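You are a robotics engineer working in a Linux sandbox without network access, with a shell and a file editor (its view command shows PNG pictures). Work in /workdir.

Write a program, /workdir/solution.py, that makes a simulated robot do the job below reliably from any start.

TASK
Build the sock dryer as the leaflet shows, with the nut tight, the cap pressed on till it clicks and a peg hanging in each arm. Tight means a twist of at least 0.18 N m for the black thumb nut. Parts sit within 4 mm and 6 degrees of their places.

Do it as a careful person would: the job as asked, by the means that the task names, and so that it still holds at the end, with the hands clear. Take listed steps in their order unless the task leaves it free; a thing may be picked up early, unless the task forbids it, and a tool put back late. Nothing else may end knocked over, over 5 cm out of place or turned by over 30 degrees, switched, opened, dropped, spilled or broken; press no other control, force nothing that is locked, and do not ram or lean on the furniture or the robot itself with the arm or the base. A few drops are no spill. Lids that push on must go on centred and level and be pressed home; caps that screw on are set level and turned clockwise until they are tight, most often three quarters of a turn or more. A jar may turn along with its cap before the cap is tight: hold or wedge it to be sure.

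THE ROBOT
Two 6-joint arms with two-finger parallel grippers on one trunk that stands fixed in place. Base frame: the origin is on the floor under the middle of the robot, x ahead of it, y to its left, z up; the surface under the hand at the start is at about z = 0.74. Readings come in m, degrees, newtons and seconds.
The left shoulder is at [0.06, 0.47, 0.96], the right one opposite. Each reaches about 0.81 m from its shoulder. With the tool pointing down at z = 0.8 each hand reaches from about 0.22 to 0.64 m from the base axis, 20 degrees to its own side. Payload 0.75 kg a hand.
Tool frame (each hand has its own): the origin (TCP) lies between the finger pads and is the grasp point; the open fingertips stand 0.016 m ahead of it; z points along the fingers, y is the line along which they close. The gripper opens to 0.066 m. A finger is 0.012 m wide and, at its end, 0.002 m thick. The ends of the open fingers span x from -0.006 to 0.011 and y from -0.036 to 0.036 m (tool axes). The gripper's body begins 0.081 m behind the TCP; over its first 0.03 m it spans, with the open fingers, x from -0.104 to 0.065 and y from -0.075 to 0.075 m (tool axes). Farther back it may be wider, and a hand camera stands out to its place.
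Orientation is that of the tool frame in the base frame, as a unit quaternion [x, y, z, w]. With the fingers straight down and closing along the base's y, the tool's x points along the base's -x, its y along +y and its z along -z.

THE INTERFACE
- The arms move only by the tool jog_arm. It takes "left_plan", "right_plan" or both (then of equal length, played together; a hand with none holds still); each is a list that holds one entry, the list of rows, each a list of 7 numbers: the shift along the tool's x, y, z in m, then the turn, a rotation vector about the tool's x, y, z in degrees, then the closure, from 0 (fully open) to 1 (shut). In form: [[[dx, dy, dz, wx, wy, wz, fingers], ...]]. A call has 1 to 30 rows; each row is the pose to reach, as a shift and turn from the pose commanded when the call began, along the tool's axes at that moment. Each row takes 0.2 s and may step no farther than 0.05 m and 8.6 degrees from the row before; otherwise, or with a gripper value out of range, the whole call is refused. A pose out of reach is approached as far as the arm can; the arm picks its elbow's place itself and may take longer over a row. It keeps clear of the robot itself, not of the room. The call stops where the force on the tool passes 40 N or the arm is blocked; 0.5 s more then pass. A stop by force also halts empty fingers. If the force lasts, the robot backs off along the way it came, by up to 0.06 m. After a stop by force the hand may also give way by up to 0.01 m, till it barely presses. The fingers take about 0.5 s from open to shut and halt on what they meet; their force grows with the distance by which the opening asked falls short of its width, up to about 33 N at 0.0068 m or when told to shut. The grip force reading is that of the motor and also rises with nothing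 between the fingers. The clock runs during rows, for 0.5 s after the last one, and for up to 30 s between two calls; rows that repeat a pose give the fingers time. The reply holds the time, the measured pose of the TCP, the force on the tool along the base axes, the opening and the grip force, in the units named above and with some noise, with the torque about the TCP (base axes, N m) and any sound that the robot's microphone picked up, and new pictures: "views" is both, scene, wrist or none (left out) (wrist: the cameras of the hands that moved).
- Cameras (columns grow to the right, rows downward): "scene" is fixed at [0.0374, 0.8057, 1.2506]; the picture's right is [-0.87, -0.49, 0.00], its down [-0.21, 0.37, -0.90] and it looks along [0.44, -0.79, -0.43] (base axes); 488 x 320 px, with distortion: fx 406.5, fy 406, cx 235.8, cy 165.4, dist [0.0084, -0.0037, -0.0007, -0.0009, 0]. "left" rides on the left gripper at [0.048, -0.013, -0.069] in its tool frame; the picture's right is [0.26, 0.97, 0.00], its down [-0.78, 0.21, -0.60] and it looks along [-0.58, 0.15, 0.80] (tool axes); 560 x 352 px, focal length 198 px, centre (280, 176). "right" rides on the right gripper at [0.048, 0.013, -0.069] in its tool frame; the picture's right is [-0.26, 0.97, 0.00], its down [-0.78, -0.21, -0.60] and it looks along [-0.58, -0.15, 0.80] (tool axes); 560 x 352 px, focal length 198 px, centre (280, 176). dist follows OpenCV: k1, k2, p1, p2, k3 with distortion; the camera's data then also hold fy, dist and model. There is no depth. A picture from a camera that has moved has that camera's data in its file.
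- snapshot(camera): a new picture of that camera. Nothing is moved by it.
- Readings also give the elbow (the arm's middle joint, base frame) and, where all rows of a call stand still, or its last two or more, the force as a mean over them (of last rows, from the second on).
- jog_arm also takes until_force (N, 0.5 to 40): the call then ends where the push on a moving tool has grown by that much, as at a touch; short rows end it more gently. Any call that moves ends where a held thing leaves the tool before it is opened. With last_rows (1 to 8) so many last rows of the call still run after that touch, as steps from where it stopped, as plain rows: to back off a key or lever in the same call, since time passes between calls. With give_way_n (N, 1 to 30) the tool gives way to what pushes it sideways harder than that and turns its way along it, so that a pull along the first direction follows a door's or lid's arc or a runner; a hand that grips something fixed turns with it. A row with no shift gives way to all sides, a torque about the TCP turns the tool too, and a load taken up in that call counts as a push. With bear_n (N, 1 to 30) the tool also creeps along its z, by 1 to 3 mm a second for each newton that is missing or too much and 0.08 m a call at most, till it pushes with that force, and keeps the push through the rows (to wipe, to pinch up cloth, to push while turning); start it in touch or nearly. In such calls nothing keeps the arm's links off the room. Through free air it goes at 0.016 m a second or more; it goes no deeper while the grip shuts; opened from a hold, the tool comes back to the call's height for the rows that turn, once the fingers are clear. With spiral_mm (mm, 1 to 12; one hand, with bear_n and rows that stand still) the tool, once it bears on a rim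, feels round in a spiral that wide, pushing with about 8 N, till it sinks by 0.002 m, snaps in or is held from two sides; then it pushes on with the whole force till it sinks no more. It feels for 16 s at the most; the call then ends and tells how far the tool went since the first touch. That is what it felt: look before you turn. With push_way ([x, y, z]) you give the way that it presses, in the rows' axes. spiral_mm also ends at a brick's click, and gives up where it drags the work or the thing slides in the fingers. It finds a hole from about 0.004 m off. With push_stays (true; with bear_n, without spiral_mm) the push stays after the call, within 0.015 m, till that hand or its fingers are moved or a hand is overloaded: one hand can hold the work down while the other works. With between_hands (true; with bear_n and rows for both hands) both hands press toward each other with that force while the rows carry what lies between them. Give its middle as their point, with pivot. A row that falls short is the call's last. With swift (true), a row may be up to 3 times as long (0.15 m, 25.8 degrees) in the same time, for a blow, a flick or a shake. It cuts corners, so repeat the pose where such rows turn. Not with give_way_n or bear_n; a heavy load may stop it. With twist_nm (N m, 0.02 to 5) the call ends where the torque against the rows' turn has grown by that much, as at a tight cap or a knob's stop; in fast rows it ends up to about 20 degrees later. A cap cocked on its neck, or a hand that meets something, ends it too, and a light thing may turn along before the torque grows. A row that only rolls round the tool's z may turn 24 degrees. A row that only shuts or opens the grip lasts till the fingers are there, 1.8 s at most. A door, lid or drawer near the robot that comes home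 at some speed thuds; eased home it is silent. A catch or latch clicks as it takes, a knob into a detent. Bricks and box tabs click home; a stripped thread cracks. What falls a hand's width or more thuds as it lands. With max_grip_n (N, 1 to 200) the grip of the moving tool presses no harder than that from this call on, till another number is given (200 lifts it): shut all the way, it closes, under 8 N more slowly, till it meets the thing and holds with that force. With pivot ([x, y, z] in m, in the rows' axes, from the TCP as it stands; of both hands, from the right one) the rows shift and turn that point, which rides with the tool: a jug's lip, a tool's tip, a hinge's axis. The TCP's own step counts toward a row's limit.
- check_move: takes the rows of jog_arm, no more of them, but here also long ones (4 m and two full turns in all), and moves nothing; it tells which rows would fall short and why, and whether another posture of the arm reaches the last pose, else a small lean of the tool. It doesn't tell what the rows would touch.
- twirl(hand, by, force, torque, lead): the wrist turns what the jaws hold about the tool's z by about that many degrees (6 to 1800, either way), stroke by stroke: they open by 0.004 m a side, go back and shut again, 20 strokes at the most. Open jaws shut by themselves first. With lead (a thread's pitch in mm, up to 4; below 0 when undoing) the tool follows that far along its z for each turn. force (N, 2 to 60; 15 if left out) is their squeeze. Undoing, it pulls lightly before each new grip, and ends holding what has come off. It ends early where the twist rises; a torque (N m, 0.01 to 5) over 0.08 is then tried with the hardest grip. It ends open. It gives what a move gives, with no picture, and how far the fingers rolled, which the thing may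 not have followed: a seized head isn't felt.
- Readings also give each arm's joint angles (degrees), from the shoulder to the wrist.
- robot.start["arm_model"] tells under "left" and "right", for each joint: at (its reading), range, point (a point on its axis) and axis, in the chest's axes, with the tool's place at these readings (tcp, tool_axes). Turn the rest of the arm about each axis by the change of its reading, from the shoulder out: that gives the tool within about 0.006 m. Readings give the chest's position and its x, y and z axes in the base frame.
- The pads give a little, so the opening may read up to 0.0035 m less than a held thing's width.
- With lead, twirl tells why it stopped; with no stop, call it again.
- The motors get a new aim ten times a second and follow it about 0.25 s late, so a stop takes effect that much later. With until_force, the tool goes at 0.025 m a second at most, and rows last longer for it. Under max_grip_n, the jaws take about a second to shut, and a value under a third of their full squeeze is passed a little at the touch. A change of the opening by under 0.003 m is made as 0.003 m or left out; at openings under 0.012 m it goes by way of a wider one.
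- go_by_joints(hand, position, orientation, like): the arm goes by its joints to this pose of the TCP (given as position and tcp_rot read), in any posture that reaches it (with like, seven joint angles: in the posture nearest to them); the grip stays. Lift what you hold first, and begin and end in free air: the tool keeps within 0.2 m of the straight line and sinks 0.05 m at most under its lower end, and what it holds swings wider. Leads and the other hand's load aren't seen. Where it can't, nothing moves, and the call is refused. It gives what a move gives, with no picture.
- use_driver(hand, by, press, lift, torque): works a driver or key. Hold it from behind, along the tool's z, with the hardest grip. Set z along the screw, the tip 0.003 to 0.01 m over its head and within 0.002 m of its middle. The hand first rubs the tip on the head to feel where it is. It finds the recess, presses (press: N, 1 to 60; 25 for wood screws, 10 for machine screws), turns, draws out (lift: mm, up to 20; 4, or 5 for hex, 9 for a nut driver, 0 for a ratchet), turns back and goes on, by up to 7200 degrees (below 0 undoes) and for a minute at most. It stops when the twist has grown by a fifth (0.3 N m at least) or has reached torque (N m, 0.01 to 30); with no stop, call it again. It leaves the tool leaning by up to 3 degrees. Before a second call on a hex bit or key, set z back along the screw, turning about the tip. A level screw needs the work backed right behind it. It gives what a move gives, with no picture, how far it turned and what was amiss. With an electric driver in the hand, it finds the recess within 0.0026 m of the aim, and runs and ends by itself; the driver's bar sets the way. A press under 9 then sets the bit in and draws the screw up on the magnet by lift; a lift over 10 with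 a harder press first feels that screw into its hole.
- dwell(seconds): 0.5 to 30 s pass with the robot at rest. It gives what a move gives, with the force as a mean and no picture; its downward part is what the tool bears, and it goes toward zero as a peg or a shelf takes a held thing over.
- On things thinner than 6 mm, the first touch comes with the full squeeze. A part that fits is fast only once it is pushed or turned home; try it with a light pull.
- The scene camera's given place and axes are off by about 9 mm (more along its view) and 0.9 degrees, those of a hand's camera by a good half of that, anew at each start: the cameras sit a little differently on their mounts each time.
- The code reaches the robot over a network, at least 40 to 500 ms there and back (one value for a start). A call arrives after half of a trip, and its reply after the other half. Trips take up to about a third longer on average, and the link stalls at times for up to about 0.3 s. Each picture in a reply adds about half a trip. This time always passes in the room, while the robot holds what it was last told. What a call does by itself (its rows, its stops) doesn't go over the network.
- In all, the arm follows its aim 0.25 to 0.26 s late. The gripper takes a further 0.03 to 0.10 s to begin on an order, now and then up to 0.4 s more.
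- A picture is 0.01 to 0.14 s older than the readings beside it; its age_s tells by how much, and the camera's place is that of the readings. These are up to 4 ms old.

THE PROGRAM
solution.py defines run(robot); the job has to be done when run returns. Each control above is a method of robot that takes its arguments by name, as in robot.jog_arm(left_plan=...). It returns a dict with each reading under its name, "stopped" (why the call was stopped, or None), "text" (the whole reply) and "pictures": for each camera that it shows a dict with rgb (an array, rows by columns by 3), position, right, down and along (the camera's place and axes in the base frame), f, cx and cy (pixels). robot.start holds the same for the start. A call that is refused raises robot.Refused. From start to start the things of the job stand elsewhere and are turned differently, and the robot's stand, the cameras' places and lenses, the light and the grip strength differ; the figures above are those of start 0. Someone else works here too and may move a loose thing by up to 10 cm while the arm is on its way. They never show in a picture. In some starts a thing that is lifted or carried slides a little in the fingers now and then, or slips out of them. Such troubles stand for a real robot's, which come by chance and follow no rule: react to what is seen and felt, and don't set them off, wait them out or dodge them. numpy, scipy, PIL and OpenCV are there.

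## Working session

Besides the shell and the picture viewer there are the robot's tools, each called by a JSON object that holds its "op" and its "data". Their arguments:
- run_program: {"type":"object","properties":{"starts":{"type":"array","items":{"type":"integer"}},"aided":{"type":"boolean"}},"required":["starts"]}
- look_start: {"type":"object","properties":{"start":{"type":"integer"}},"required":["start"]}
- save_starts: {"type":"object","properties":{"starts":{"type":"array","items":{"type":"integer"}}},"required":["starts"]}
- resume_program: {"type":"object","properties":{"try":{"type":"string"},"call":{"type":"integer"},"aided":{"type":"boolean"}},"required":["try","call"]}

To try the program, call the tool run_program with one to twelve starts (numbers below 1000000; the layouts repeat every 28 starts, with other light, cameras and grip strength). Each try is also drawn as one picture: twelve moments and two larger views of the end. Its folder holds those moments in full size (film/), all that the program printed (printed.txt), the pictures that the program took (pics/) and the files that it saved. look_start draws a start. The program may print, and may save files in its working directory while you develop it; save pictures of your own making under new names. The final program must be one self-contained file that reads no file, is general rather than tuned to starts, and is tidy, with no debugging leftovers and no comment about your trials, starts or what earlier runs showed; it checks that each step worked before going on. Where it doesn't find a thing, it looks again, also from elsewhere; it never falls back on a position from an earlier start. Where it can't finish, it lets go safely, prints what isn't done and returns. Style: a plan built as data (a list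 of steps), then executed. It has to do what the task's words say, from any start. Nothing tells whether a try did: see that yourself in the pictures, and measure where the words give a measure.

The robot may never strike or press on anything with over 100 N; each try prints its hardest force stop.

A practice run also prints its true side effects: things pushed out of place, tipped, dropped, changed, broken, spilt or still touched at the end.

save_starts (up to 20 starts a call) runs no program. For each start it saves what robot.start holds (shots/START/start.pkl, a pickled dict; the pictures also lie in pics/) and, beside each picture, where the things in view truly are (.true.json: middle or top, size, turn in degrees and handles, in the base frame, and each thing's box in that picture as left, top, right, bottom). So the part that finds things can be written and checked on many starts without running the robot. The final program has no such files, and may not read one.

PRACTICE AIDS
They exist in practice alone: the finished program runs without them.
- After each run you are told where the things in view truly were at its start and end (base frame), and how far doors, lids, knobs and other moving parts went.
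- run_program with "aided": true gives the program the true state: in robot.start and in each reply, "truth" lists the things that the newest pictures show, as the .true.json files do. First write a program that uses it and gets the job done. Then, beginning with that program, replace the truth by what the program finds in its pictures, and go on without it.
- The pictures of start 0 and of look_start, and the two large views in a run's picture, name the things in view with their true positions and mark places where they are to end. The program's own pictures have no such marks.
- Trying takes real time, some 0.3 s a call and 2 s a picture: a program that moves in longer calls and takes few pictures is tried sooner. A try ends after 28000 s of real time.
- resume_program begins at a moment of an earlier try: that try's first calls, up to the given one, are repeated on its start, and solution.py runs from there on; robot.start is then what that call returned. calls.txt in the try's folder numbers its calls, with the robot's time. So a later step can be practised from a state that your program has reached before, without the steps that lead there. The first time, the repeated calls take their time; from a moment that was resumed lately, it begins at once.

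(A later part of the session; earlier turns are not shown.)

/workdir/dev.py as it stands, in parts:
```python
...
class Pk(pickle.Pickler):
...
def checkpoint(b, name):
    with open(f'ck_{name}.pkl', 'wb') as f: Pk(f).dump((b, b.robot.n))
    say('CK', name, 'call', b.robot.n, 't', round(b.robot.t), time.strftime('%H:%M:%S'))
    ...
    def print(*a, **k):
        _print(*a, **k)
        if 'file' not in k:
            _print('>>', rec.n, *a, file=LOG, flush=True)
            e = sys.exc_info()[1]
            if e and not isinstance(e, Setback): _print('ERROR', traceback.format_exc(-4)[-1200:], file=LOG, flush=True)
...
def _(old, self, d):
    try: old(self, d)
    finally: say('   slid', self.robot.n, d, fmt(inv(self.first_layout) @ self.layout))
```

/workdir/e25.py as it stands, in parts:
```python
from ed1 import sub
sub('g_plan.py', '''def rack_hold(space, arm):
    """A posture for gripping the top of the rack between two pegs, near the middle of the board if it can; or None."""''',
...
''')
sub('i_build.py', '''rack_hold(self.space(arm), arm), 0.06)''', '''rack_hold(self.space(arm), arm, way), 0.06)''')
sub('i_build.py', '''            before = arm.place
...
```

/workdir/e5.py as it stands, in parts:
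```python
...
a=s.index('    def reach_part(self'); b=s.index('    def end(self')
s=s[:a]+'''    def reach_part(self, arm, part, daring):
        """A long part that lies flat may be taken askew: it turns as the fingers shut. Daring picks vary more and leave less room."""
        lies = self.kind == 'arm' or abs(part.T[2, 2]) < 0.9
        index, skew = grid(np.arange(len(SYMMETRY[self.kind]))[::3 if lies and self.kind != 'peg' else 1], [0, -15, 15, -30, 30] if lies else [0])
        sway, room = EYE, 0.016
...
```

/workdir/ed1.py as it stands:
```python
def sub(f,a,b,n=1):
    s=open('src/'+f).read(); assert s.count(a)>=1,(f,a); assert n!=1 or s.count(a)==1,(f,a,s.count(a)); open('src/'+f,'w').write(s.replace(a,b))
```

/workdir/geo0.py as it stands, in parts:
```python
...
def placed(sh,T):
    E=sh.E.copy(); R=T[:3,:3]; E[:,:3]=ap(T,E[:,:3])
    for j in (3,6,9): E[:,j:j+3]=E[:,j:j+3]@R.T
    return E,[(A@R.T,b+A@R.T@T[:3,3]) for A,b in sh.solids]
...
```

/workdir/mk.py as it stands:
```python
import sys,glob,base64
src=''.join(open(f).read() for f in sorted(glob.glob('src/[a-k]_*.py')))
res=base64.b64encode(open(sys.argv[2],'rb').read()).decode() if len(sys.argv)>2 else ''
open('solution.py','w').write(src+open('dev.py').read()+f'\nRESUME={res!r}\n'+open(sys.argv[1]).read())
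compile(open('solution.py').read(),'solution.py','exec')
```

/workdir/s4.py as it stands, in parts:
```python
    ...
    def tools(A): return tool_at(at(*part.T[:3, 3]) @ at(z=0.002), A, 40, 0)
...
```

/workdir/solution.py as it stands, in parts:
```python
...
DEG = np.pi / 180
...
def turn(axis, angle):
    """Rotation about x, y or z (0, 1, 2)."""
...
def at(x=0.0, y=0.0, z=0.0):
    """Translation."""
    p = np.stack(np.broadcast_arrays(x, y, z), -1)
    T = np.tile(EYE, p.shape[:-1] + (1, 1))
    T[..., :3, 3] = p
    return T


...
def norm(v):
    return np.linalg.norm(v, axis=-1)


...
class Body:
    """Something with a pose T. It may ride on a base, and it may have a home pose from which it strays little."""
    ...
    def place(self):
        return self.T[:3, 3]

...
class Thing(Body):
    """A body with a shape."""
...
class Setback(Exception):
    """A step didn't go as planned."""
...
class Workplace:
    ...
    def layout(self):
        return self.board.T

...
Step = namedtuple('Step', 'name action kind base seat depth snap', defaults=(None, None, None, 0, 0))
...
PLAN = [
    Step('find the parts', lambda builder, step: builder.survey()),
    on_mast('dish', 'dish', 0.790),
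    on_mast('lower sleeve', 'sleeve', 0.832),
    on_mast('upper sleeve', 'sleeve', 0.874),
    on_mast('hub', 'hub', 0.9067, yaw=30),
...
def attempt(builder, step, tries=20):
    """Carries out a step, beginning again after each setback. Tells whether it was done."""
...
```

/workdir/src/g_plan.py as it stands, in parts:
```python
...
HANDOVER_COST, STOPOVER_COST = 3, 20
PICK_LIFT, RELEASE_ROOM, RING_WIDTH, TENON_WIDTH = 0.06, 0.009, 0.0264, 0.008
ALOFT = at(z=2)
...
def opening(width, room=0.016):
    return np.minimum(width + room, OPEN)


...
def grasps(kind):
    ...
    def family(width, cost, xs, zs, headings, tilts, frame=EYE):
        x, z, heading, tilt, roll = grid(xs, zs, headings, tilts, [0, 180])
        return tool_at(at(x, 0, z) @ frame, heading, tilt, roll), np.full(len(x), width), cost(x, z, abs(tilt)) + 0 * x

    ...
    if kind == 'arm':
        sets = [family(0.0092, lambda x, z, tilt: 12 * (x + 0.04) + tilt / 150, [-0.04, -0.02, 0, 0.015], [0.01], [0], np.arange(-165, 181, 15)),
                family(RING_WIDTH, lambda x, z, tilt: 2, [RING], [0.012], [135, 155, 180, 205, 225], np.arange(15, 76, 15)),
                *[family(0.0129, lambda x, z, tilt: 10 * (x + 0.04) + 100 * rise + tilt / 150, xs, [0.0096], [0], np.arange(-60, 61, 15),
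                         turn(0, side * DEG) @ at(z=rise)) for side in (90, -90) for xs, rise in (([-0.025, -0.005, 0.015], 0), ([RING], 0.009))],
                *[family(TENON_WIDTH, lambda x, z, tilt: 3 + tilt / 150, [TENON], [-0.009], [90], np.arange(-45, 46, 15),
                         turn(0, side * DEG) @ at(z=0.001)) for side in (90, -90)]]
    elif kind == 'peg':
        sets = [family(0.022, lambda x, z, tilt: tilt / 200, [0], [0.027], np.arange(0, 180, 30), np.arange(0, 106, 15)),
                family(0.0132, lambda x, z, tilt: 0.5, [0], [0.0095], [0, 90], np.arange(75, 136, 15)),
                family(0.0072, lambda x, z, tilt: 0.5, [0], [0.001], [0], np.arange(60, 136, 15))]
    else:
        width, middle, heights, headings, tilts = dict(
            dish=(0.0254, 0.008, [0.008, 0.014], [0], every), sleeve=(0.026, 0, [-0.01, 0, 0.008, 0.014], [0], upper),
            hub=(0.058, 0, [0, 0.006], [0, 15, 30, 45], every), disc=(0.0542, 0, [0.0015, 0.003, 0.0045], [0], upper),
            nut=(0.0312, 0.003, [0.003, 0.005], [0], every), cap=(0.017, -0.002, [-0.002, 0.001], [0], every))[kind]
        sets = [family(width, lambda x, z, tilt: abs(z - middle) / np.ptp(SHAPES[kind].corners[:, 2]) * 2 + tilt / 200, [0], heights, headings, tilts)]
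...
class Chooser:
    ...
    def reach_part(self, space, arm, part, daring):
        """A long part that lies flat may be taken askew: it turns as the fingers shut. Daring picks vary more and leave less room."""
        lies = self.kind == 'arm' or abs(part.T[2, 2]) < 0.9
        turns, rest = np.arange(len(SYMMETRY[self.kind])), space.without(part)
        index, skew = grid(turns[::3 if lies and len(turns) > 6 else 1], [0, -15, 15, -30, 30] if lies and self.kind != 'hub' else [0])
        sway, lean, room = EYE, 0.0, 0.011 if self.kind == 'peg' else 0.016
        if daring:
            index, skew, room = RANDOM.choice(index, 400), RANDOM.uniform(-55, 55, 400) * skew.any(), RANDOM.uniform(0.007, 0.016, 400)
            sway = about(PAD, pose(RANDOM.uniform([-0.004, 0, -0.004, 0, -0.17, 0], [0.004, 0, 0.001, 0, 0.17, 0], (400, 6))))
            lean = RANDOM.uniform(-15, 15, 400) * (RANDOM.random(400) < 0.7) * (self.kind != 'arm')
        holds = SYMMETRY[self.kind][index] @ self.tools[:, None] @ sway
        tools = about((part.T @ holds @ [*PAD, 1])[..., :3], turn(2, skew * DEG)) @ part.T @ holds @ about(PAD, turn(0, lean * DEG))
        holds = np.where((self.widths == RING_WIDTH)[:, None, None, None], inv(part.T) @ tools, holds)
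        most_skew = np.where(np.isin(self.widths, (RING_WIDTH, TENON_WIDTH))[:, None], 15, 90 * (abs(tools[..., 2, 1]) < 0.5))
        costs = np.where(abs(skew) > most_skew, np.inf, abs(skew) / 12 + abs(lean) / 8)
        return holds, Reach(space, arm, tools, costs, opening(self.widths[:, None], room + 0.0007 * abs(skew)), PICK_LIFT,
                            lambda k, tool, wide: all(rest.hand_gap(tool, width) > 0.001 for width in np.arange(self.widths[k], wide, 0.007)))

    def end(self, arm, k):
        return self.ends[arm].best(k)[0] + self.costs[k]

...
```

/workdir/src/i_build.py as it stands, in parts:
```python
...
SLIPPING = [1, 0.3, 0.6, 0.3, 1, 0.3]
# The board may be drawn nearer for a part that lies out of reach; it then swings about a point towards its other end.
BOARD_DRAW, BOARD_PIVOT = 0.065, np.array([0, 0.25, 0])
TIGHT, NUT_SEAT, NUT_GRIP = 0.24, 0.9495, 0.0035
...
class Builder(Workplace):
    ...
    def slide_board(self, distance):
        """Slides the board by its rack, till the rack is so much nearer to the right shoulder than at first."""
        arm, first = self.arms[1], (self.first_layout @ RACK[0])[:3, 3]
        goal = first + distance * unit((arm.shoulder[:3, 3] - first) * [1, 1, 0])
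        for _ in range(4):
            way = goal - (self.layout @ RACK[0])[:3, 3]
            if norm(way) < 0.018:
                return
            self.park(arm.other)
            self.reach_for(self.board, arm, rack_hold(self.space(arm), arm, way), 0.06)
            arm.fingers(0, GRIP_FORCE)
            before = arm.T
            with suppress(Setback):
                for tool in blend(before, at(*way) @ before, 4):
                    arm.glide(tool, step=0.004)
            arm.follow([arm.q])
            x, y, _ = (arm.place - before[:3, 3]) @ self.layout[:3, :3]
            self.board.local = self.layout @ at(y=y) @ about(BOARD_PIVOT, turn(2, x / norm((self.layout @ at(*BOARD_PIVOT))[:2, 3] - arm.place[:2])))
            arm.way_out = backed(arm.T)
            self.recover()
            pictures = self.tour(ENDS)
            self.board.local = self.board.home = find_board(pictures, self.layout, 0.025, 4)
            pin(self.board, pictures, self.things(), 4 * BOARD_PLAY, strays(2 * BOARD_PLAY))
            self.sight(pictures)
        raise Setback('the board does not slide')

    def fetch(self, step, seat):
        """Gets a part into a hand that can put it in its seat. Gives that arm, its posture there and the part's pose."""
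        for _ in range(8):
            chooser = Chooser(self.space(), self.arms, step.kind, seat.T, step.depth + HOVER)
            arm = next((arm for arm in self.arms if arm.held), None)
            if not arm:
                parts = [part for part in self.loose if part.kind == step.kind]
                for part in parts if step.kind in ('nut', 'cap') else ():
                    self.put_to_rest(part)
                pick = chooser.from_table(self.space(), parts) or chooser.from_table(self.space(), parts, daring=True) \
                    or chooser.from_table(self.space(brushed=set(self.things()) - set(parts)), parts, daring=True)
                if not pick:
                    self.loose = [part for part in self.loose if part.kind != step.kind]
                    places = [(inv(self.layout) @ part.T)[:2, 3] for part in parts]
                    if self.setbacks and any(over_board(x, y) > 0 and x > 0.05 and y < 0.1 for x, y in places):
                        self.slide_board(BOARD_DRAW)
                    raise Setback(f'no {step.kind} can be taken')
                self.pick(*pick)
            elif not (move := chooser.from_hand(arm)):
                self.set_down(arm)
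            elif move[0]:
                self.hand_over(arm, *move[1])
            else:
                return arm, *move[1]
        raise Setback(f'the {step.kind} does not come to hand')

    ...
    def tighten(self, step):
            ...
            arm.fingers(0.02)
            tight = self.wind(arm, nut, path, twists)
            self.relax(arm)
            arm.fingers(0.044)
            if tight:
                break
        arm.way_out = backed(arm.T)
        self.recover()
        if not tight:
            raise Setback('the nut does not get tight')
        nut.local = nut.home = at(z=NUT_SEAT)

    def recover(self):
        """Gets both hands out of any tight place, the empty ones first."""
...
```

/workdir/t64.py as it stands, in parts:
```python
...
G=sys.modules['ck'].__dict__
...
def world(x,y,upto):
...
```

```bash
cd /workdir; export OMP_NUM_THREADS=1 OPENBLAS_NUM_THREADS=1; cat > e27.py <<'E'
from ed1 import sub
sub('g_plan.py','PICK_LIFT, RELEASE_ROOM, RING_WIDTH, TENON_WIDTH = 0.06, 0.009, 0.0264, 0.008','''PICK_LIFT, RELEASE_ROOM = 0.06, 0.009
RING_WIDTH, TENON_WIDTH, HEAD_WIDTH = 0.0264, 0.008, 0.022''')
sub('g_plan.py','sets = [family(0.022, lambda','sets = [family(HEAD_WIDTH, lambda')
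sub('g_plan.py','''        most_skew = np.where(np.isin(self.widths, (RING_WIDTH, TENON_WIDTH))[:, None], 15, 90 * (abs(tools[..., 2, 1]) < 0.5))
''','''        widths = self.widths[:, None]
        most_skew = np.select([widths == HEAD_WIDTH, np.isin(widths, (RING_WIDTH, TENON_WIDTH))], [5, 15], 90 * (abs(tools[..., 2, 1]) < 0.5))
''')
sub('g_plan.py','opening(self.widths[:, None], room + 0.0007','opening(widths, room + 0.0007')
sub('i_build.py','''# The board may be drawn nearer for a part that lies out of reach; it then swings about a point towards its other end.
BOARD_DRAW, BOARD_PIVOT = 0.065, np.array([0, 0.25, 0])''','''# The board may be drawn nearer for a part or a seat that is out of reach; it then swings about a point towards its other end.
BOARD_DRAW, BOARD_PIVOT, FAR_SEAT = 0.065, np.array([0, 0.25, 0]), 0.7''')
sub('i_build.py','''than at first."""''','''than at first. Tells whether it had to move."""''')
sub('i_build.py','''        for _ in range(4):
            way = goal''','''        for slides in range(4):
            way = goal''')
sub('i_build.py','''            if norm(way) < 0.018:
                return
''','''            if norm(way) < 0.018:
                return slides > 0
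''')
sub('i_build.py','''            if not arm:
                parts = [part''','''            if not arm:
                far = min(norm((seat.place - arm.shoulder[:3, 3])[:2]) for arm in self.arms) > FAR_SEAT
                hard = self.setbacks > 4 or min(map(chooser.least_end, self.arms)) == np.inf
                if far and hard and self.slide_board(BOARD_DRAW + 0.002 * self.setbacks):
                    continue
                parts = [part''')
sub('i_build.py','''        if not tight:
            raise Setback('the nut does not get tight')
''','''        if not tight:
            raise Setback('the nut does not get tight')
        if nut.place[2] > NUT_SEAT + 0.0035 and self.setbacks < 6:
            raise Setback('the nut binds before it is down')
''')
E
python3 e27.py; cat > s8.py <<'E'
def script(b):
    steps2(b)
def steps2(b):
    for i, step in enumerate(PLAN):
        if i == 15 and b.layout[0, 3] > .57: attempt(b, Step('force draw', lambda b, s: b.slide_board(BOARD_DRAW)), 3)
        ok = attempt(b, step, 10)
        checkpoint(b, f'{i:02d}')
        if not ok:
            print('FAILED', i, step.name)
            break
    else: print('DONE', round(b.robot.t))
    attempt(b, Step('clear', clear_hands), 3)
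E
sed -i 's/    try: old(self, d)/    try: return old(self, d)/' dev.py
cat > t100.py <<'E'
from t64 import *
G['say']=lambda *a:None
b=world(.585,.02,16); b.stand.local=turn(2,15*DEG); step=PLAN[16]
def fake(d):
    print('slide',d); b.board.local=at(.551,.004)@turn(2,-4*DEG); return True
b.slide_board=fake
def pick(*a): print('pick',a[1].side,a[-2]); raise KeyError
b.pick=pick
with suppress(KeyError): b.fetch(step,Body(step.seat,b.placed[step.base]))
b=world(.485,-.08,16); b.pick=pick; b.loose=[Thing('peg',b.layout@at(-.1,.15,.758)@turn(2,.3)@turn(0,81*DEG))]
with suppress(KeyError): b.fetch(step,Body(step.seat,b.placed[step.base]))
E
python3 t100.py; python3 mk.py s8.py; ls -l solution.py; grep -c FAR_SEAT solution.py; cp -r src old/src_036
```

```text
slide 0.065
pick right 0.022
pick left 0.0132
-rw-r--r-- 1 agent agent 122193 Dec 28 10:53 solution.py
2
```

{"op": "run_program", "data": {"starts": [140,141,142,144,149,154,158,145,148,163,166], "aided": true}}

```text
start 140: the program ran to its end; ended at 3112 s after 1618 calls; force stops 0; side effects: none; picture: runs/036_start140/film.png
truly, at the start (base frame, m): peg dish middle [0.388, 0.349, 0.77], turned -117.0 degrees; mast sleeve middle [0.296, 0.277, 0.77], turned 25.0 degrees; mast sleeve middle [0.618, 0.274, 0.77], turned -71.0 degrees; dryer hub middle [0.339, -0.248, 0.761], turned 121.0 degrees; dryer arm middle [0.529, 0.358, 0.754], turned -111.0 degrees; hanging peg middle [0.561, -0.255, 0.789], turned -90.0 degrees; dryer arm middle [0.534, 0.279, 0.768], turned 0.0 degrees; hanging peg middle [0.561, -0.302, 0.789], turned -90.0 degrees; dryer arm middle [0.399, 0.18, 0.757], turned -171.0 degrees; hanging peg middle [0.561, -0.349, 0.789], turned -90.0 degrees; dryer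 arm middle [0.534, 0.187, 0.768], turned 0.0 degrees; hanging peg middle [0.561, -0.396, 0.789], turned -90.0 degrees; dryer arm middle [0.651, 0.099, 0.748], turned -77.0 degrees; hanging peg middle [0.561, -0.443, 0.789], turned -90.0 degrees; dryer arm middle [0.534, 0.095, 0.768], turned 0.0 degrees; hanging peg middle [0.561, -0.49, 0.789], turned -90.0 degrees
truly, at the end (base frame, m): peg dish middle [0.487, -0.079, 0.79], turned -88.0 degrees; dryer hub middle [0.487, -0.078, 0.907], turned -89.0 degrees; dryer arm middle [0.487, -0.009, 0.917], turned 91.0 degrees; hanging peg middle [0.585, -0.133, 0.915], turned -167.0 degrees; dryer arm middle [0.549, -0.113, 0.917], turned -29.0 degrees; hanging peg middle [0.389, -0.026, 0.916], turned -67.0 degrees; dryer arm middle [0.548, -0.043, 0.917], turned 31.0 degrees; hanging peg middle [0.391, -0.136, 0.915], turned -53.0 degrees; dryer arm middle [0.489, -0.149, 0.917], turned -89.0 degrees; hanging peg middle [0.485, 0.032, 0.916], turned -149.0 degrees; dryer arm middle [0.427, -0.115, 0.917], turned -149.0 degrees; hanging peg middle [0.583, -0.021, 0.915], turned -86.0 degrees; dryer arm middle [0.426, -0.045, 0.917], turned 152.0 degrees; hanging peg middle [0.49, -0.191, 0.915], turned -89.0 degrees; clamp disc middle [0.488, -0.079, 0.937], turned -143.0 degrees; black thumb nut middle [0.487, -0.078, 0.95], turned 129.0 degrees
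disc: the disc has shifted in the hand
DONE 3099

start 141: the program ran to its end; ended at 3238 s after 1633 calls; force stops 0; side effects: none; picture: runs/036_start141/film.png
truly, at the start (base frame, m): peg dish middle [0.341, 0.311, 0.77], turned -112.0 degrees; mast sleeve middle [0.429, 0.174, 0.77], turned 94.0 degrees; mast sleeve middle [0.333, 0.166, 0.77], turned -164.0 degrees; dryer hub middle [0.404, -0.242, 0.761], turned 124.0 degrees; dryer arm middle [0.52, 0.356, 0.752], turned 97.0 degrees; hanging peg middle [0.561, -0.255, 0.789], turned -90.0 degrees; dryer arm middle [0.534, 0.279, 0.768], turned 0.0 degrees; hanging peg middle [0.561, -0.302, 0.789], turned -90.0 degrees; dryer arm middle [0.534, 0.233, 0.768], turned 0.0 degrees; hanging peg middle [0.561, -0.349, 0.789], turned -90.0 degrees; dryer arm middle [0.534, 0.187, 0.768], turned 0.0 degrees; dryer arm middle [0.656, 0.09, 0.748], turned -82.0 degrees; hanging peg middle [0.561, -0.443, 0.789], turned -90.0 degrees; dryer arm middle [0.534, 0.095, 0.768], turned 0.0 degrees; hanging peg middle [0.561, -0.49, 0.789], turned -90.0 degrees; clamp disc middle [0.359, -0.354, 0.753], turned 108.0 degrees
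truly, at the end (base frame, m): peg dish middle [0.484, -0.081, 0.79], turned -5.0 degrees; mast sleeve middle [0.486, -0.081, 0.874], turned 53.0 degrees; mast sleeve middle [0.486, -0.081, 0.832], turned 107.0 degrees; dryer hub middle [0.485, -0.081, 0.907], turned -91.0 degrees; dryer arm middle [0.547, -0.048, 0.917], turned 28.0 degrees; hanging peg middle [0.388, -0.134, 0.915], turned -32.0 degrees; dryer arm middle [0.484, -0.151, 0.917], turned -91.0 degrees; hanging peg middle [0.391, -0.021, 0.915], turned -72.0 degrees; dryer arm middle [0.425, -0.044, 0.917], turned 148.0 degrees; hanging peg middle [0.58, -0.139, 0.916], turned 9.0 degrees; dryer arm middle [0.487, -0.011, 0.917], turned 89.0 degrees; hanging peg middle [0.489, 0.032, 0.916], turned 46.0 degrees; dryer arm middle [0.423, -0.115, 0.917], turned -151.0 degrees; hanging peg middle [0.484, -0.192, 0.915], turned -55.0 degrees; dryer arm middle [0.545, -0.117, 0.917], turned -31.0 degrees; hanging peg middle [0.583, -0.029, 0.916], turned -112.0 degrees
arm 6: the arm slipped out of the right hand
DONE 3223

start 142: the program ran to its end; ended at 2639 s after 1538 calls; force stops 0; side effects: none; picture: runs/036_start142/film.png
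truly, at the start (base frame, m): peg dish middle [0.303, 0.344, 0.77], turned -128.0 degrees; mast sleeve middle [0.424, 0.193, 0.77], turned 121.0 degrees; mast sleeve middle [0.657, 0.163, 0.752], turned -98.0 degrees; dryer hub middle [0.506, -0.338, 0.761], turned 176.0 degrees; dryer arm middle [0.525, 0.364, 0.752], turned 82.0 degrees; hanging peg middle [0.561, -0.255, 0.789], turned -90.0 degrees; dryer arm middle [0.534, 0.279, 0.768], turned 0.0 degrees; hanging peg middle [0.561, -0.302, 0.789], turned -90.0 degrees; dryer arm middle [0.534, 0.233, 0.768], turned 0.0 degrees; hanging peg middle [0.561, -0.349, 0.789], turned -90.0 degrees; dryer arm middle [0.436, 0.328, 0.754], turned 96.0 degrees; hanging peg middle [0.561, -0.396, 0.789], turned -90.0 degrees; dryer arm middle [0.534, 0.141, 0.768], turned 0.0 degrees; hanging peg middle [0.561, -0.443, 0.789], turned -90.0 degrees; dryer arm middle [0.534, 0.095, 0.768], turned 0.0 degrees; hanging peg middle [0.561, -0.49, 0.789], turned -90.0 degrees
truly, at the end (base frame, m): peg dish middle [0.484, -0.082, 0.79], turned -8.0 degrees; mast sleeve middle [0.484, -0.082, 0.832], turned 73.0 degrees; mast sleeve middle [0.484, -0.082, 0.874], turned -12.0 degrees; dryer hub middle [0.484, -0.082, 0.907], turned -98.0 degrees; dryer arm middle [0.55, -0.056, 0.917], turned 22.0 degrees; hanging peg middle [0.395, -0.014, 0.915], turned -37.0 degrees; dryer arm middle [0.493, -0.012, 0.917], turned 83.0 degrees; hanging peg middle [0.589, -0.04, 0.915], turned -97.0 degrees; dryer arm middle [0.473, -0.151, 0.917], turned -99.0 degrees; hanging peg middle [0.571, -0.153, 0.915], turned -179.0 degrees; dryer arm middle [0.539, -0.126, 0.917], turned -39.0 degrees; hanging peg middle [0.467, -0.193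, 0.916], turned -121.0 degrees; dryer arm middle [0.428, -0.039, 0.917], turned 143.0 degrees; hanging peg middle [0.381, -0.122, 0.916], turned -52.0 degrees; dryer arm middle [0.419, -0.107, 0.917], turned -158.0 degrees; hanging peg middle [0.498, 0.029, 0.915], turned -78.0 degrees
peg 1: something holds the right hand off the peg
peg 2: the peg has shifted in the hand
DONE 2624

start 144: the program ran to its end; ended at 3075 s after 1616 calls; force stops 0; side effects: none; picture: runs/036_start144/film.png
truly, at the start (base frame, m): peg dish middle [0.338, 0.26, 0.77], turned -111.0 degrees; mast sleeve middle [0.433, 0.247, 0.77], turned -167.0 degrees; mast sleeve middle [0.675, 0.093, 0.761], turned -171.0 degrees; dryer hub middle [0.396, -0.25, 0.761], turned 31.0 degrees; dryer arm middle [0.49, 0.363, 0.754], turned -30.0 degrees; hanging peg middle [0.561, -0.255, 0.789], turned -90.0 degrees; dryer arm middle [0.534, 0.279, 0.768], turned 0.0 degrees; hanging peg middle [0.561, -0.302, 0.789], turned -90.0 degrees; dryer arm middle [0.534, 0.233, 0.768], turned 0.0 degrees; hanging peg middle [0.561, -0.349, 0.789], turned -90.0 degrees; dryer arm middle [0.534, 0.187, 0.768], turned 0.0 degrees; hanging peg middle [0.561, -0.396, 0.789], turned -90.0 degrees; dryer arm middle [0.659, 0.194, 0.748], turned 109.0 degrees; hanging peg middle [0.561, -0.443, 0.789], turned -90.0 degrees; dryer arm middle [0.534, 0.095, 0.768], turned 0.0 degrees; hanging peg middle [0.561, -0.49, 0.789], turned -90.0 degrees
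truly, at the end (base frame, m): peg dish middle [0.485, -0.083, 0.79], turned 128.0 degrees; mast sleeve middle [0.484, -0.083, 0.832], turned -157.0 degrees; mast sleeve middle [0.484, -0.082, 0.874], turned -158.0 degrees; dryer hub middle [0.484, -0.083, 0.907], turned -94.0 degrees; dryer arm middle [0.547, -0.052, 0.917], turned 26.0 degrees; hanging peg middle [0.383, -0.132, 0.915], turned -75.0 degrees; dryer arm middle [0.542, -0.123, 0.917], turned -35.0 degrees; hanging peg middle [0.577, -0.148, 0.915], turned -56.0 degrees; dryer arm middle [0.479, -0.153, 0.917], turned -95.0 degrees; hanging peg middle [0.584, -0.033, 0.916], turned -95.0 degrees; dryer arm middle [0.426, -0.043, 0.917], turned 146.0 degrees; hanging peg middle [0.393, -0.021, 0.915], turned 48.0 degrees; dryer arm middle [0.489, -0.013, 0.917], turned 86.0 degrees; hanging peg middle [0.475, -0.195, 0.915], turned 61.0 degrees; dryer arm middle [0.421, -0.113, 0.917], turned -154.0 degrees; hanging peg middle [0.493, 0.03, 0.915], turned -154.0 degrees
arm 4: the arm has shifted in the hand
arm 4: the arm has shifted in the hand
arm 5: the arm is not where it was
arm 6: the arm needs a new grip
arm 6: the left arm was stopped
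DONE 3062

start 149: the program ran to its end; ended at 3374 s after 1746 calls; force stops 0; side effects: none; picture: runs/036_start149/film.png
truly, at the start (base frame, m): peg dish middle [0.368, 0.379, 0.767], turned -178.0 degrees; mast sleeve middle [0.384, 0.198, 0.77], turned -60.0 degrees; mast sleeve middle [0.355, 0.133, 0.77], turned 179.0 degrees; dryer hub middle [0.362, -0.362, 0.761], turned -94.0 degrees; dryer arm middle [0.448, 0.35, 0.752], turned -86.0 degrees; hanging peg middle [0.561, -0.255, 0.789], turned -90.0 degrees; dryer arm middle [0.534, 0.279, 0.768], turned 0.0 degrees; hanging peg middle [0.561, -0.302, 0.789], turned -90.0 degrees; dryer arm middle [0.383, 0.251, 0.757], turned -171.0 degrees; hanging peg middle [0.561, -0.349, 0.789], turned -90.0 degrees; dryer arm middle [0.534, 0.187, 0.768], turned 0.0 degrees; hanging peg middle [0.561, -0.396, 0.789], turned -90.0 degrees; dryer arm middle [0.652, 0.177, 0.748], turned 106.0 degrees; hanging peg middle [0.561, -0.443, 0.789], turned -90.0 degrees; dryer arm middle [0.534, 0.095, 0.768], turned 0.0 degrees; hanging peg middle [0.561, -0.49, 0.789], turned -90.0 degrees
truly, at the end (base frame, m): peg dish middle [0.486, -0.081, 0.79], turned 49.0 degrees; dryer hub middle [0.486, -0.081, 0.907], turned 84.0 degrees; dryer arm middle [0.479, -0.151, 0.917], turned -95.0 degrees; hanging peg middle [0.395, -0.016, 0.915], turned -77.0 degrees; dryer arm middle [0.549, -0.052, 0.917], turned 25.0 degrees; dryer arm middle [0.429, -0.041, 0.917], turned 144.0 degrees; hanging peg middle [0.384, -0.126, 0.915], turned 25.0 degrees; hanging peg middle [0.474, -0.192, 0.915], turned 26.0 degrees; dryer arm middle [0.422, -0.11, 0.917], turned -156.0 degrees; hanging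 peg middle [0.587, -0.033, 0.915], turned -119.0 degrees; clamp disc middle [0.485, -0.081, 0.937], turned -70.0 degrees; black thumb nut middle [0.486, -0.081, 0.95], turned -121.0 degrees; mast cap middle [0.486, -0.081, 0.972], turned -109.0 degrees; dryer stand middle [0.486, -0.081, 0.86], turned -91.0 degrees
upper sleeve: the sleeve slipped out of the left hand
cap: the cap does not click
cap: the cap has shifted in the hand
cap: the cap does not click
peg 3: something holds the right hand off the peg
DONE 3360

start 154: the program ran to its end; ended at 3596 s after 1948 calls; force stops 0; side effects: none; picture: runs/036_start154/film.png
truly, at the start (base frame, m): peg dish middle [0.306, 0.282, 0.77], turned 102.0 degrees; mast sleeve middle [0.405, 0.242, 0.77], turned -58.0 degrees; mast sleeve middle [0.441, 0.164, 0.77], turned 38.0 degrees; dryer hub middle [0.468, -0.277, 0.761], turned -129.0 degrees; dryer arm middle [0.475, 0.367, 0.752], turned -14.0 degrees; hanging peg middle [0.561, -0.255, 0.789], turned -90.0 degrees; dryer arm middle [0.534, 0.279, 0.768], turned 0.0 degrees; hanging peg middle [0.561, -0.302, 0.789], turned -90.0 degrees; dryer arm middle [0.534, 0.233, 0.768], turned 0.0 degrees; dryer arm middle [0.534, 0.187, 0.768], turned 0.0 degrees; hanging peg middle [0.561, -0.396, 0.789], turned -90.0 degrees; dryer arm middle [0.643, 0.088, 0.748], turned -85.0 degrees; hanging peg middle [0.561, -0.443, 0.789], turned -90.0 degrees; dryer arm middle [0.546, 0.104, 0.768], turned 154.0 degrees; hanging peg middle [0.561, -0.49, 0.789], turned -90.0 degrees; clamp disc middle [0.436, -0.38, 0.753], turned -90.0 degrees
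truly, at the end (base frame, m): peg dish middle [0.487, -0.081, 0.79], turned -91.0 degrees; mast sleeve middle [0.486, -0.081, 0.832], turned -42.0 degrees; mast sleeve middle [0.486, -0.081, 0.874], turned 39.0 degrees; dryer hub middle [0.487, -0.081, 0.907], turned -158.0 degrees; dryer arm middle [0.552, -0.055, 0.917], turned 21.0 degrees; hanging peg middle [0.399, -0.01, 0.915], turned -137.0 degrees; dryer arm middle [0.541, -0.124, 0.917], turned -38.0 degrees; hanging peg middle [0.575, -0.149, 0.916], turned -113.0 degrees; dryer arm middle [0.421, -0.106, 0.917], turned -159.0 degrees; hanging peg middle [0.383, -0.121, 0.915], turned -40.0 degrees; dryer arm middle [0.476, -0.15, 0.917], turned -98.0 degrees; hanging peg middle [0.471, -0.192, 0.916], turned -71.0 degrees; dryer arm middle [0.431, -0.037, 0.917], turned 142.0 degrees; hanging peg middle [0.591, -0.04, 0.915], turned -116.0 degrees; dryer arm middle [0.497, -0.012, 0.917], turned 81.0 degrees; hanging peg middle [0.504, 0.029, 0.915], turned -87.0 degrees
arm 1: the arm has shifted in the hand
arm 1: the arm needs a new grip
arm 1: the arm needs a new grip
arm 1: the arm has shifted in the hand
arm 3: the arm slipped out of the left hand
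arm 3: the arm has shifted in the hand
arm 4: the arm slipped out of the left hand
peg 3: the peg has shifted in the hand
peg 4: the peg has shifted in the hand
peg 4: the peg has shifted in the hand
peg 4: the peg has shifted in the hand
peg 5: the peg is not where it was
DONE 3582

start 158: the program ran to its end; ended at 2919 s after 1516 calls; force stops 0; side effects: none; picture: runs/036_start158/film.png
truly, at the start (base frame, m): peg dish middle [0.371, 0.28, 0.77], turned -90.0 degrees; mast sleeve middle [0.35, 0.2, 0.77], turned -154.0 degrees; mast sleeve middle [0.667, 0.099, 0.761], turned 34.0 degrees; dryer hub middle [0.38, -0.296, 0.761], turned 138.0 degrees; dryer arm middle [0.432, 0.373, 0.749], turned -164.0 degrees; hanging peg middle [0.561, -0.255, 0.789], turned -90.0 degrees; dryer arm middle [0.534, 0.279, 0.768], turned 0.0 degrees; hanging peg middle [0.561, -0.302, 0.789], turned -90.0 degrees; dryer arm middle [0.534, 0.233, 0.768], turned 0.0 degrees; hanging peg middle [0.561, -0.349, 0.789], turned -90.0 degrees; dryer arm middle [0.534, 0.187, 0.768], turned 0.0 degrees; hanging peg middle [0.561, -0.396, 0.789], turned -90.0 degrees; dryer arm middle [0.534, 0.141, 0.768], turned 0.0 degrees; hanging peg middle [0.561, -0.443, 0.789], turned -90.0 degrees; dryer arm middle [0.643, 0.254, 0.748], turned 94.0 degrees; hanging peg middle [0.561, -0.49, 0.789], turned -90.0 degrees
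truly, at the end (base frame, m): peg dish middle [0.485, -0.084, 0.79], turned 145.0 degrees; mast sleeve middle [0.484, -0.084, 0.832], turned -140.0 degrees; mast sleeve middle [0.484, -0.084, 0.874], turned 23.0 degrees; dryer hub middle [0.485, -0.084, 0.907], turned -97.0 degrees; dryer arm middle [0.549, -0.057, 0.917], turned 22.0 degrees; hanging peg middle [0.396, -0.016, 0.915], turned -133.0 degrees; dryer arm middle [0.541, -0.125, 0.918], turned -36.0 degrees; hanging peg middle [0.575, -0.149, 0.917], turned 3.0 degrees; dryer arm middle [0.476, -0.153, 0.917], turned -96.0 degrees; hanging peg middle [0.589, -0.041, 0.915], turned -97.0 degrees; dryer arm middle [0.428, -0.041, 0.917], turned 143.0 degrees; hanging peg middle [0.497, 0.028, 0.915], turned -156.0 degrees; dryer arm middle [0.42, -0.11, 0.917], turned -157.0 degrees; hanging peg middle [0.472, -0.193, 0.916], turned -60.0 degrees; dryer arm middle [0.493, -0.014, 0.917], turned 83.0 degrees; hanging peg middle [0.381, -0.126, 0.915], turned -40.0 degrees
nut: the left arm was stopped
peg 2: the peg has shifted in the hand
DONE 2911

start 145: the program ran to its end; ended at 3483 s after 1660 calls; force stops 0; side effects: none; picture: runs/036_start145/film.png
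truly, at the start (base frame, m): peg dish middle [0.394, 0.371, 0.77], turned 174.0 degrees; mast sleeve middle [0.322, 0.279, 0.77], turned 1.0 degrees; mast sleeve middle [0.619, 0.346, 0.77], turned -87.0 degrees; dryer hub middle [0.436, -0.207, 0.761], turned 159.0 degrees; dryer arm middle [0.534, 0.375, 0.768], turned 0.0 degrees; hanging peg middle [0.561, -0.205, 0.789], turned -90.0 degrees; dryer arm middle [0.534, 0.329, 0.768], turned 0.0 degrees; hanging peg middle [0.561, -0.252, 0.789], turned -90.0 degrees; dryer arm middle [0.534, 0.283, 0.768], turned 0.0 degrees; hanging peg middle [0.561, -0.299, 0.789], turned -90.0 degrees; dryer arm middle [0.534, 0.237, 0.768], turned 0.0 degrees; hanging peg middle [0.561, -0.346, 0.789], turned -90.0 degrees; dryer arm middle [0.534, 0.191, 0.768], turned 0.0 degrees; hanging peg middle [0.561, -0.393, 0.789], turned -90.0 degrees; dryer arm middle [0.645, 0.21, 0.748], turned -101.0 degrees; hanging peg middle [0.561, -0.44, 0.789], turned -90.0 degrees
truly, at the end (base frame, m): peg dish middle [0.486, -0.033, 0.79], turned -133.0 degrees; mast sleeve middle [0.485, -0.033, 0.832], turned -15.0 degrees; mast sleeve middle [0.485, -0.033, 0.874], turned -75.0 degrees; dryer hub middle [0.485, -0.032, 0.907], turned -93.0 degrees; dryer arm middle [0.548, 0.0, 0.917], turned 27.0 degrees; hanging peg middle [0.391, 0.028, 0.915], turned -74.0 degrees; dryer arm middle [0.488, 0.038, 0.917], turned 88.0 degrees; hanging peg middle [0.385, -0.083, 0.916], turned 126.0 degrees; dryer arm middle [0.482, -0.102, 0.918], turned -93.0 degrees; hanging peg middle [0.479, -0.143, 0.917], turned -54.0 degrees; dryer arm middle [0.426, 0.006, 0.917], turned 148.0 degrees; hanging peg middle [0.489, 0.079, 0.915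], turned -109.0 degrees; dryer arm middle [0.543, -0.072, 0.917], turned -36.0 degrees; hanging peg middle [0.585, 0.02, 0.915], turned -118.0 degrees; dryer arm middle [0.423, -0.064, 0.917], turned -153.0 degrees; hanging peg middle [0.576, -0.097, 0.916], turned -155.0 degrees
lower sleeve: the sleeve slipped out of the left hand
arm 1: the right arm cannot reach that far
arm 1: the arm has shifted in the hand
cap: the cap needs a new grip
peg 3: the left arm was stopped
peg 3: the left arm was stopped
peg 3: the left arm was stopped
peg 3: the left arm was stopped
peg 3: the peg has shifted in the hand
DONE 3464

start 148: the program ran to its end; ended at 3322 s after 1664 calls; force stops 0; side effects: none; picture: runs/036_start148/film.png
truly, at the start (base frame, m): peg dish middle [0.34, 0.186, 0.77], turned 92.0 degrees; mast sleeve middle [0.294, 0.286, 0.77], turned -39.0 degrees; mast sleeve middle [0.338, 0.093, 0.77], turned 129.0 degrees; dryer hub middle [0.459, -0.253, 0.761], turned -50.0 degrees; dryer arm middle [0.545, 0.371, 0.752], turned 51.0 degrees; hanging peg middle [0.561, -0.255, 0.789], turned -90.0 degrees; dryer arm middle [0.463, 0.354, 0.752], turned 91.0 degrees; hanging peg middle [0.561, -0.302, 0.789], turned -90.0 degrees; dryer arm middle [0.534, 0.233, 0.768], turned 0.0 degrees; hanging peg middle [0.561, -0.349, 0.789], turned -90.0 degrees; dryer arm middle [0.534, 0.187, 0.768], turned 0.0 degrees; hanging peg middle [0.561, -0.396, 0.789], turned -90.0 degrees; dryer arm middle [0.64, 0.089, 0.748], turned -90.0 degrees; hanging peg middle [0.561, -0.443, 0.789], turned -90.0 degrees; dryer arm middle [0.534, 0.095, 0.768], turned 0.0 degrees; hanging peg middle [0.561, -0.49, 0.789], turned -90.0 degrees
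truly, at the end (base frame, m): peg dish middle [0.484, -0.084, 0.79], turned -9.0 degrees; mast sleeve middle [0.484, -0.083, 0.832], turned -144.0 degrees; mast sleeve middle [0.484, -0.083, 0.874], turned 107.0 degrees; dryer hub middle [0.484, -0.083, 0.907], turned 25.0 degrees; dryer arm middle [0.421, -0.113, 0.917], turned -155.0 degrees; hanging peg middle [0.393, -0.018, 0.915], turned -134.0 degrees; dryer arm middle [0.548, -0.052, 0.917], turned 26.0 degrees; hanging peg middle [0.585, -0.033, 0.915], turned -134.0 degrees; dryer arm middle [0.49, -0.012, 0.917], turned 86.0 degrees; hanging peg middle [0.578, -0.144, 0.915], turned -175.0 degrees; dryer arm middle [0.543, -0.121, 0.917], turned -33.0 degrees; hanging peg middle [0.384, -0.13, 0.916], turned -35.0 degrees; dryer arm middle [0.427, -0.043, 0.917], turned 145.0 degrees; hanging peg middle [0.476, -0.193, 0.916], turned -56.0 degrees; dryer arm middle [0.479, -0.152, 0.918], turned -95.0 degrees; hanging peg middle [0.492, 0.029, 0.915], turned 27.0 degrees
arm 2: the arm is not seen in its seat
cap: the cap needs a new grip
peg 1: the peg has shifted in the hand
peg 2: the peg has shifted in the hand
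DONE 3307

start 163: the program ran to its end; ended at 2618 s after 1534 calls; force stops 0; side effects: none; picture: runs/036_start163/film.png
truly, at the start (base frame, m): peg dish middle [0.434, 0.259, 0.77], turned -80.0 degrees; mast sleeve middle [0.547, 0.35, 0.752], turned -2.0 degrees; mast sleeve middle [0.459, 0.113, 0.77], turned 103.0 degrees; dryer hub middle [0.494, -0.299, 0.761], turned -90.0 degrees; dryer arm middle [0.584, 0.275, 0.768], turned 0.0 degrees; hanging peg middle [0.611, -0.305, 0.789], turned -90.0 degrees; dryer arm middle [0.584, 0.229, 0.768], turned 0.0 degrees; hanging peg middle [0.611, -0.352, 0.789], turned -90.0 degrees; dryer arm middle [0.373, 0.136, 0.752], turned 21.0 degrees; hanging peg middle [0.611, -0.399, 0.789], turned -90.0 degrees; dryer arm middle [0.584, 0.137, 0.768], turned 0.0 degrees; hanging peg middle [0.611, -0.446, 0.789], turned -90.0 degrees; dryer arm middle [0.584, 0.091, 0.768], turned 0.0 degrees; hanging peg middle [0.611, -0.493, 0.789], turned -90.0 degrees; dryer arm middle [0.584, 0.045, 0.768], turned 0.0 degrees; hanging peg middle [0.611, -0.54, 0.789], turned -90.0 degrees
truly, at the end (base frame, m): peg dish middle [0.542, -0.13, 0.79], turned -34.0 degrees; mast sleeve middle [0.542, -0.131, 0.874], turned -4.0 degrees; mast sleeve middle [0.541, -0.131, 0.832], turned 174.0 degrees; dryer hub middle [0.541, -0.131, 0.907], turned -34.0 degrees; dryer arm middle [0.484, -0.091, 0.917], turned 145.0 degrees; hanging peg middle [0.441, -0.179, 0.915], turned 66.0 degrees; dryer arm middle [0.599, -0.171, 0.917], turned -34.0 degrees; hanging peg middle [0.451, -0.067, 0.916], turned -71.0 degrees; dryer arm middle [0.605, -0.1, 0.917], turned 26.0 degrees; hanging peg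 middle [0.534, -0.242, 0.916], turned 43.0 degrees; dryer arm middle [0.537, -0.201, 0.917], turned -94.0 degrees; hanging peg middle [0.642, -0.082, 0.915], turned -135.0 degrees; dryer arm middle [0.547, -0.061, 0.917], turned 85.0 degrees; hanging peg middle [0.55, -0.02, 0.915], turned -16.0 degrees; dryer arm middle [0.478, -0.162, 0.917], turned -154.0 degrees; hanging peg middle [0.633, -0.195, 0.915], turned -135.0 degrees
dish: the dish needs a new grip
peg 2: the peg has shifted in the hand
DONE 2606

start 166: the program ran to its end; ended at 3022 s after 1806 calls; force stops 0; side effects: none; picture: runs/036_start166/film.png
truly, at the start (base frame, m): peg dish middle [0.4, 0.346, 0.77], turned -94.0 degrees; mast sleeve middle [0.48, 0.304, 0.77], turned -111.0 degrees; mast sleeve middle [0.432, 0.227, 0.77], turned -175.0 degrees; dryer hub middle [0.595, -0.144, 0.761], turned 43.0 degrees; dryer arm middle [0.633, 0.402, 0.768], turned -167.0 degrees; hanging peg middle [0.661, -0.155, 0.789], turned -90.0 degrees; dryer arm middle [0.548, 0.358, 0.757], turned 92.0 degrees; hanging peg middle [0.661, -0.202, 0.789], turned -90.0 degrees; dryer arm middle [0.634, 0.333, 0.768], turned 0.0 degrees; hanging peg middle [0.661, -0.249, 0.789], turned -90.0 degrees; dryer arm middle [0.634, 0.287, 0.768], turned 0.0 degrees; hanging peg middle [0.661, -0.296, 0.789], turned -90.0 degrees; dryer arm middle [0.54, 0.497, 0.748], turned 29.0 degrees; hanging peg middle [0.661, -0.343, 0.789], turned -90.0 degrees; dryer arm middle [0.737, 0.331, 0.749], turned 93.0 degrees; hanging peg middle [0.661, -0.39, 0.789], turned -90.0 degrees
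truly, at the end (base frame, m): peg dish middle [0.585, 0.023, 0.79], turned -54.0 degrees; mast sleeve middle [0.586, 0.023, 0.874], turned -101.0 degrees; mast sleeve middle [0.586, 0.023, 0.832], turned 99.0 degrees; dryer hub middle [0.586, 0.023, 0.907], turned 89.0 degrees; dryer arm middle [0.647, 0.056, 0.917], turned 28.0 degrees; hanging peg middle [0.488, -0.031, 0.915], turned -51.0 degrees; dryer arm middle [0.588, 0.093, 0.917], turned 88.0 degrees; hanging peg middle [0.49, 0.081, 0.915], turned -127.0 degrees; dryer arm middle [0.584, -0.047, 0.917], turned -91.0 degrees; hanging peg middle [0.684, 0.076, 0.915], turned -153.0 degrees; dryer arm middle [0.525, 0.059, 0.917], turned 150.0 degrees; hanging peg middle [0.584, -0.089, 0.915], turned -11.0 degrees; dryer arm middle [0.646, -0.012, 0.917], turned -30.0 degrees; hanging peg middle [0.682, -0.033, 0.915], turned -32.0 degrees; dryer arm middle [0.524, -0.011, 0.917], turned -151.0 degrees; hanging peg middle [0.589, 0.135, 0.916], turned -53.0 degrees
arm 2: the arm has shifted in the hand
force draw: the right hand cannot hold the board
force draw: the right hand cannot hold the board
force draw: the right hand cannot hold the board
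peg 1: the peg needs a new grip
peg 3: the peg needs a new grip
DONE 3008
```

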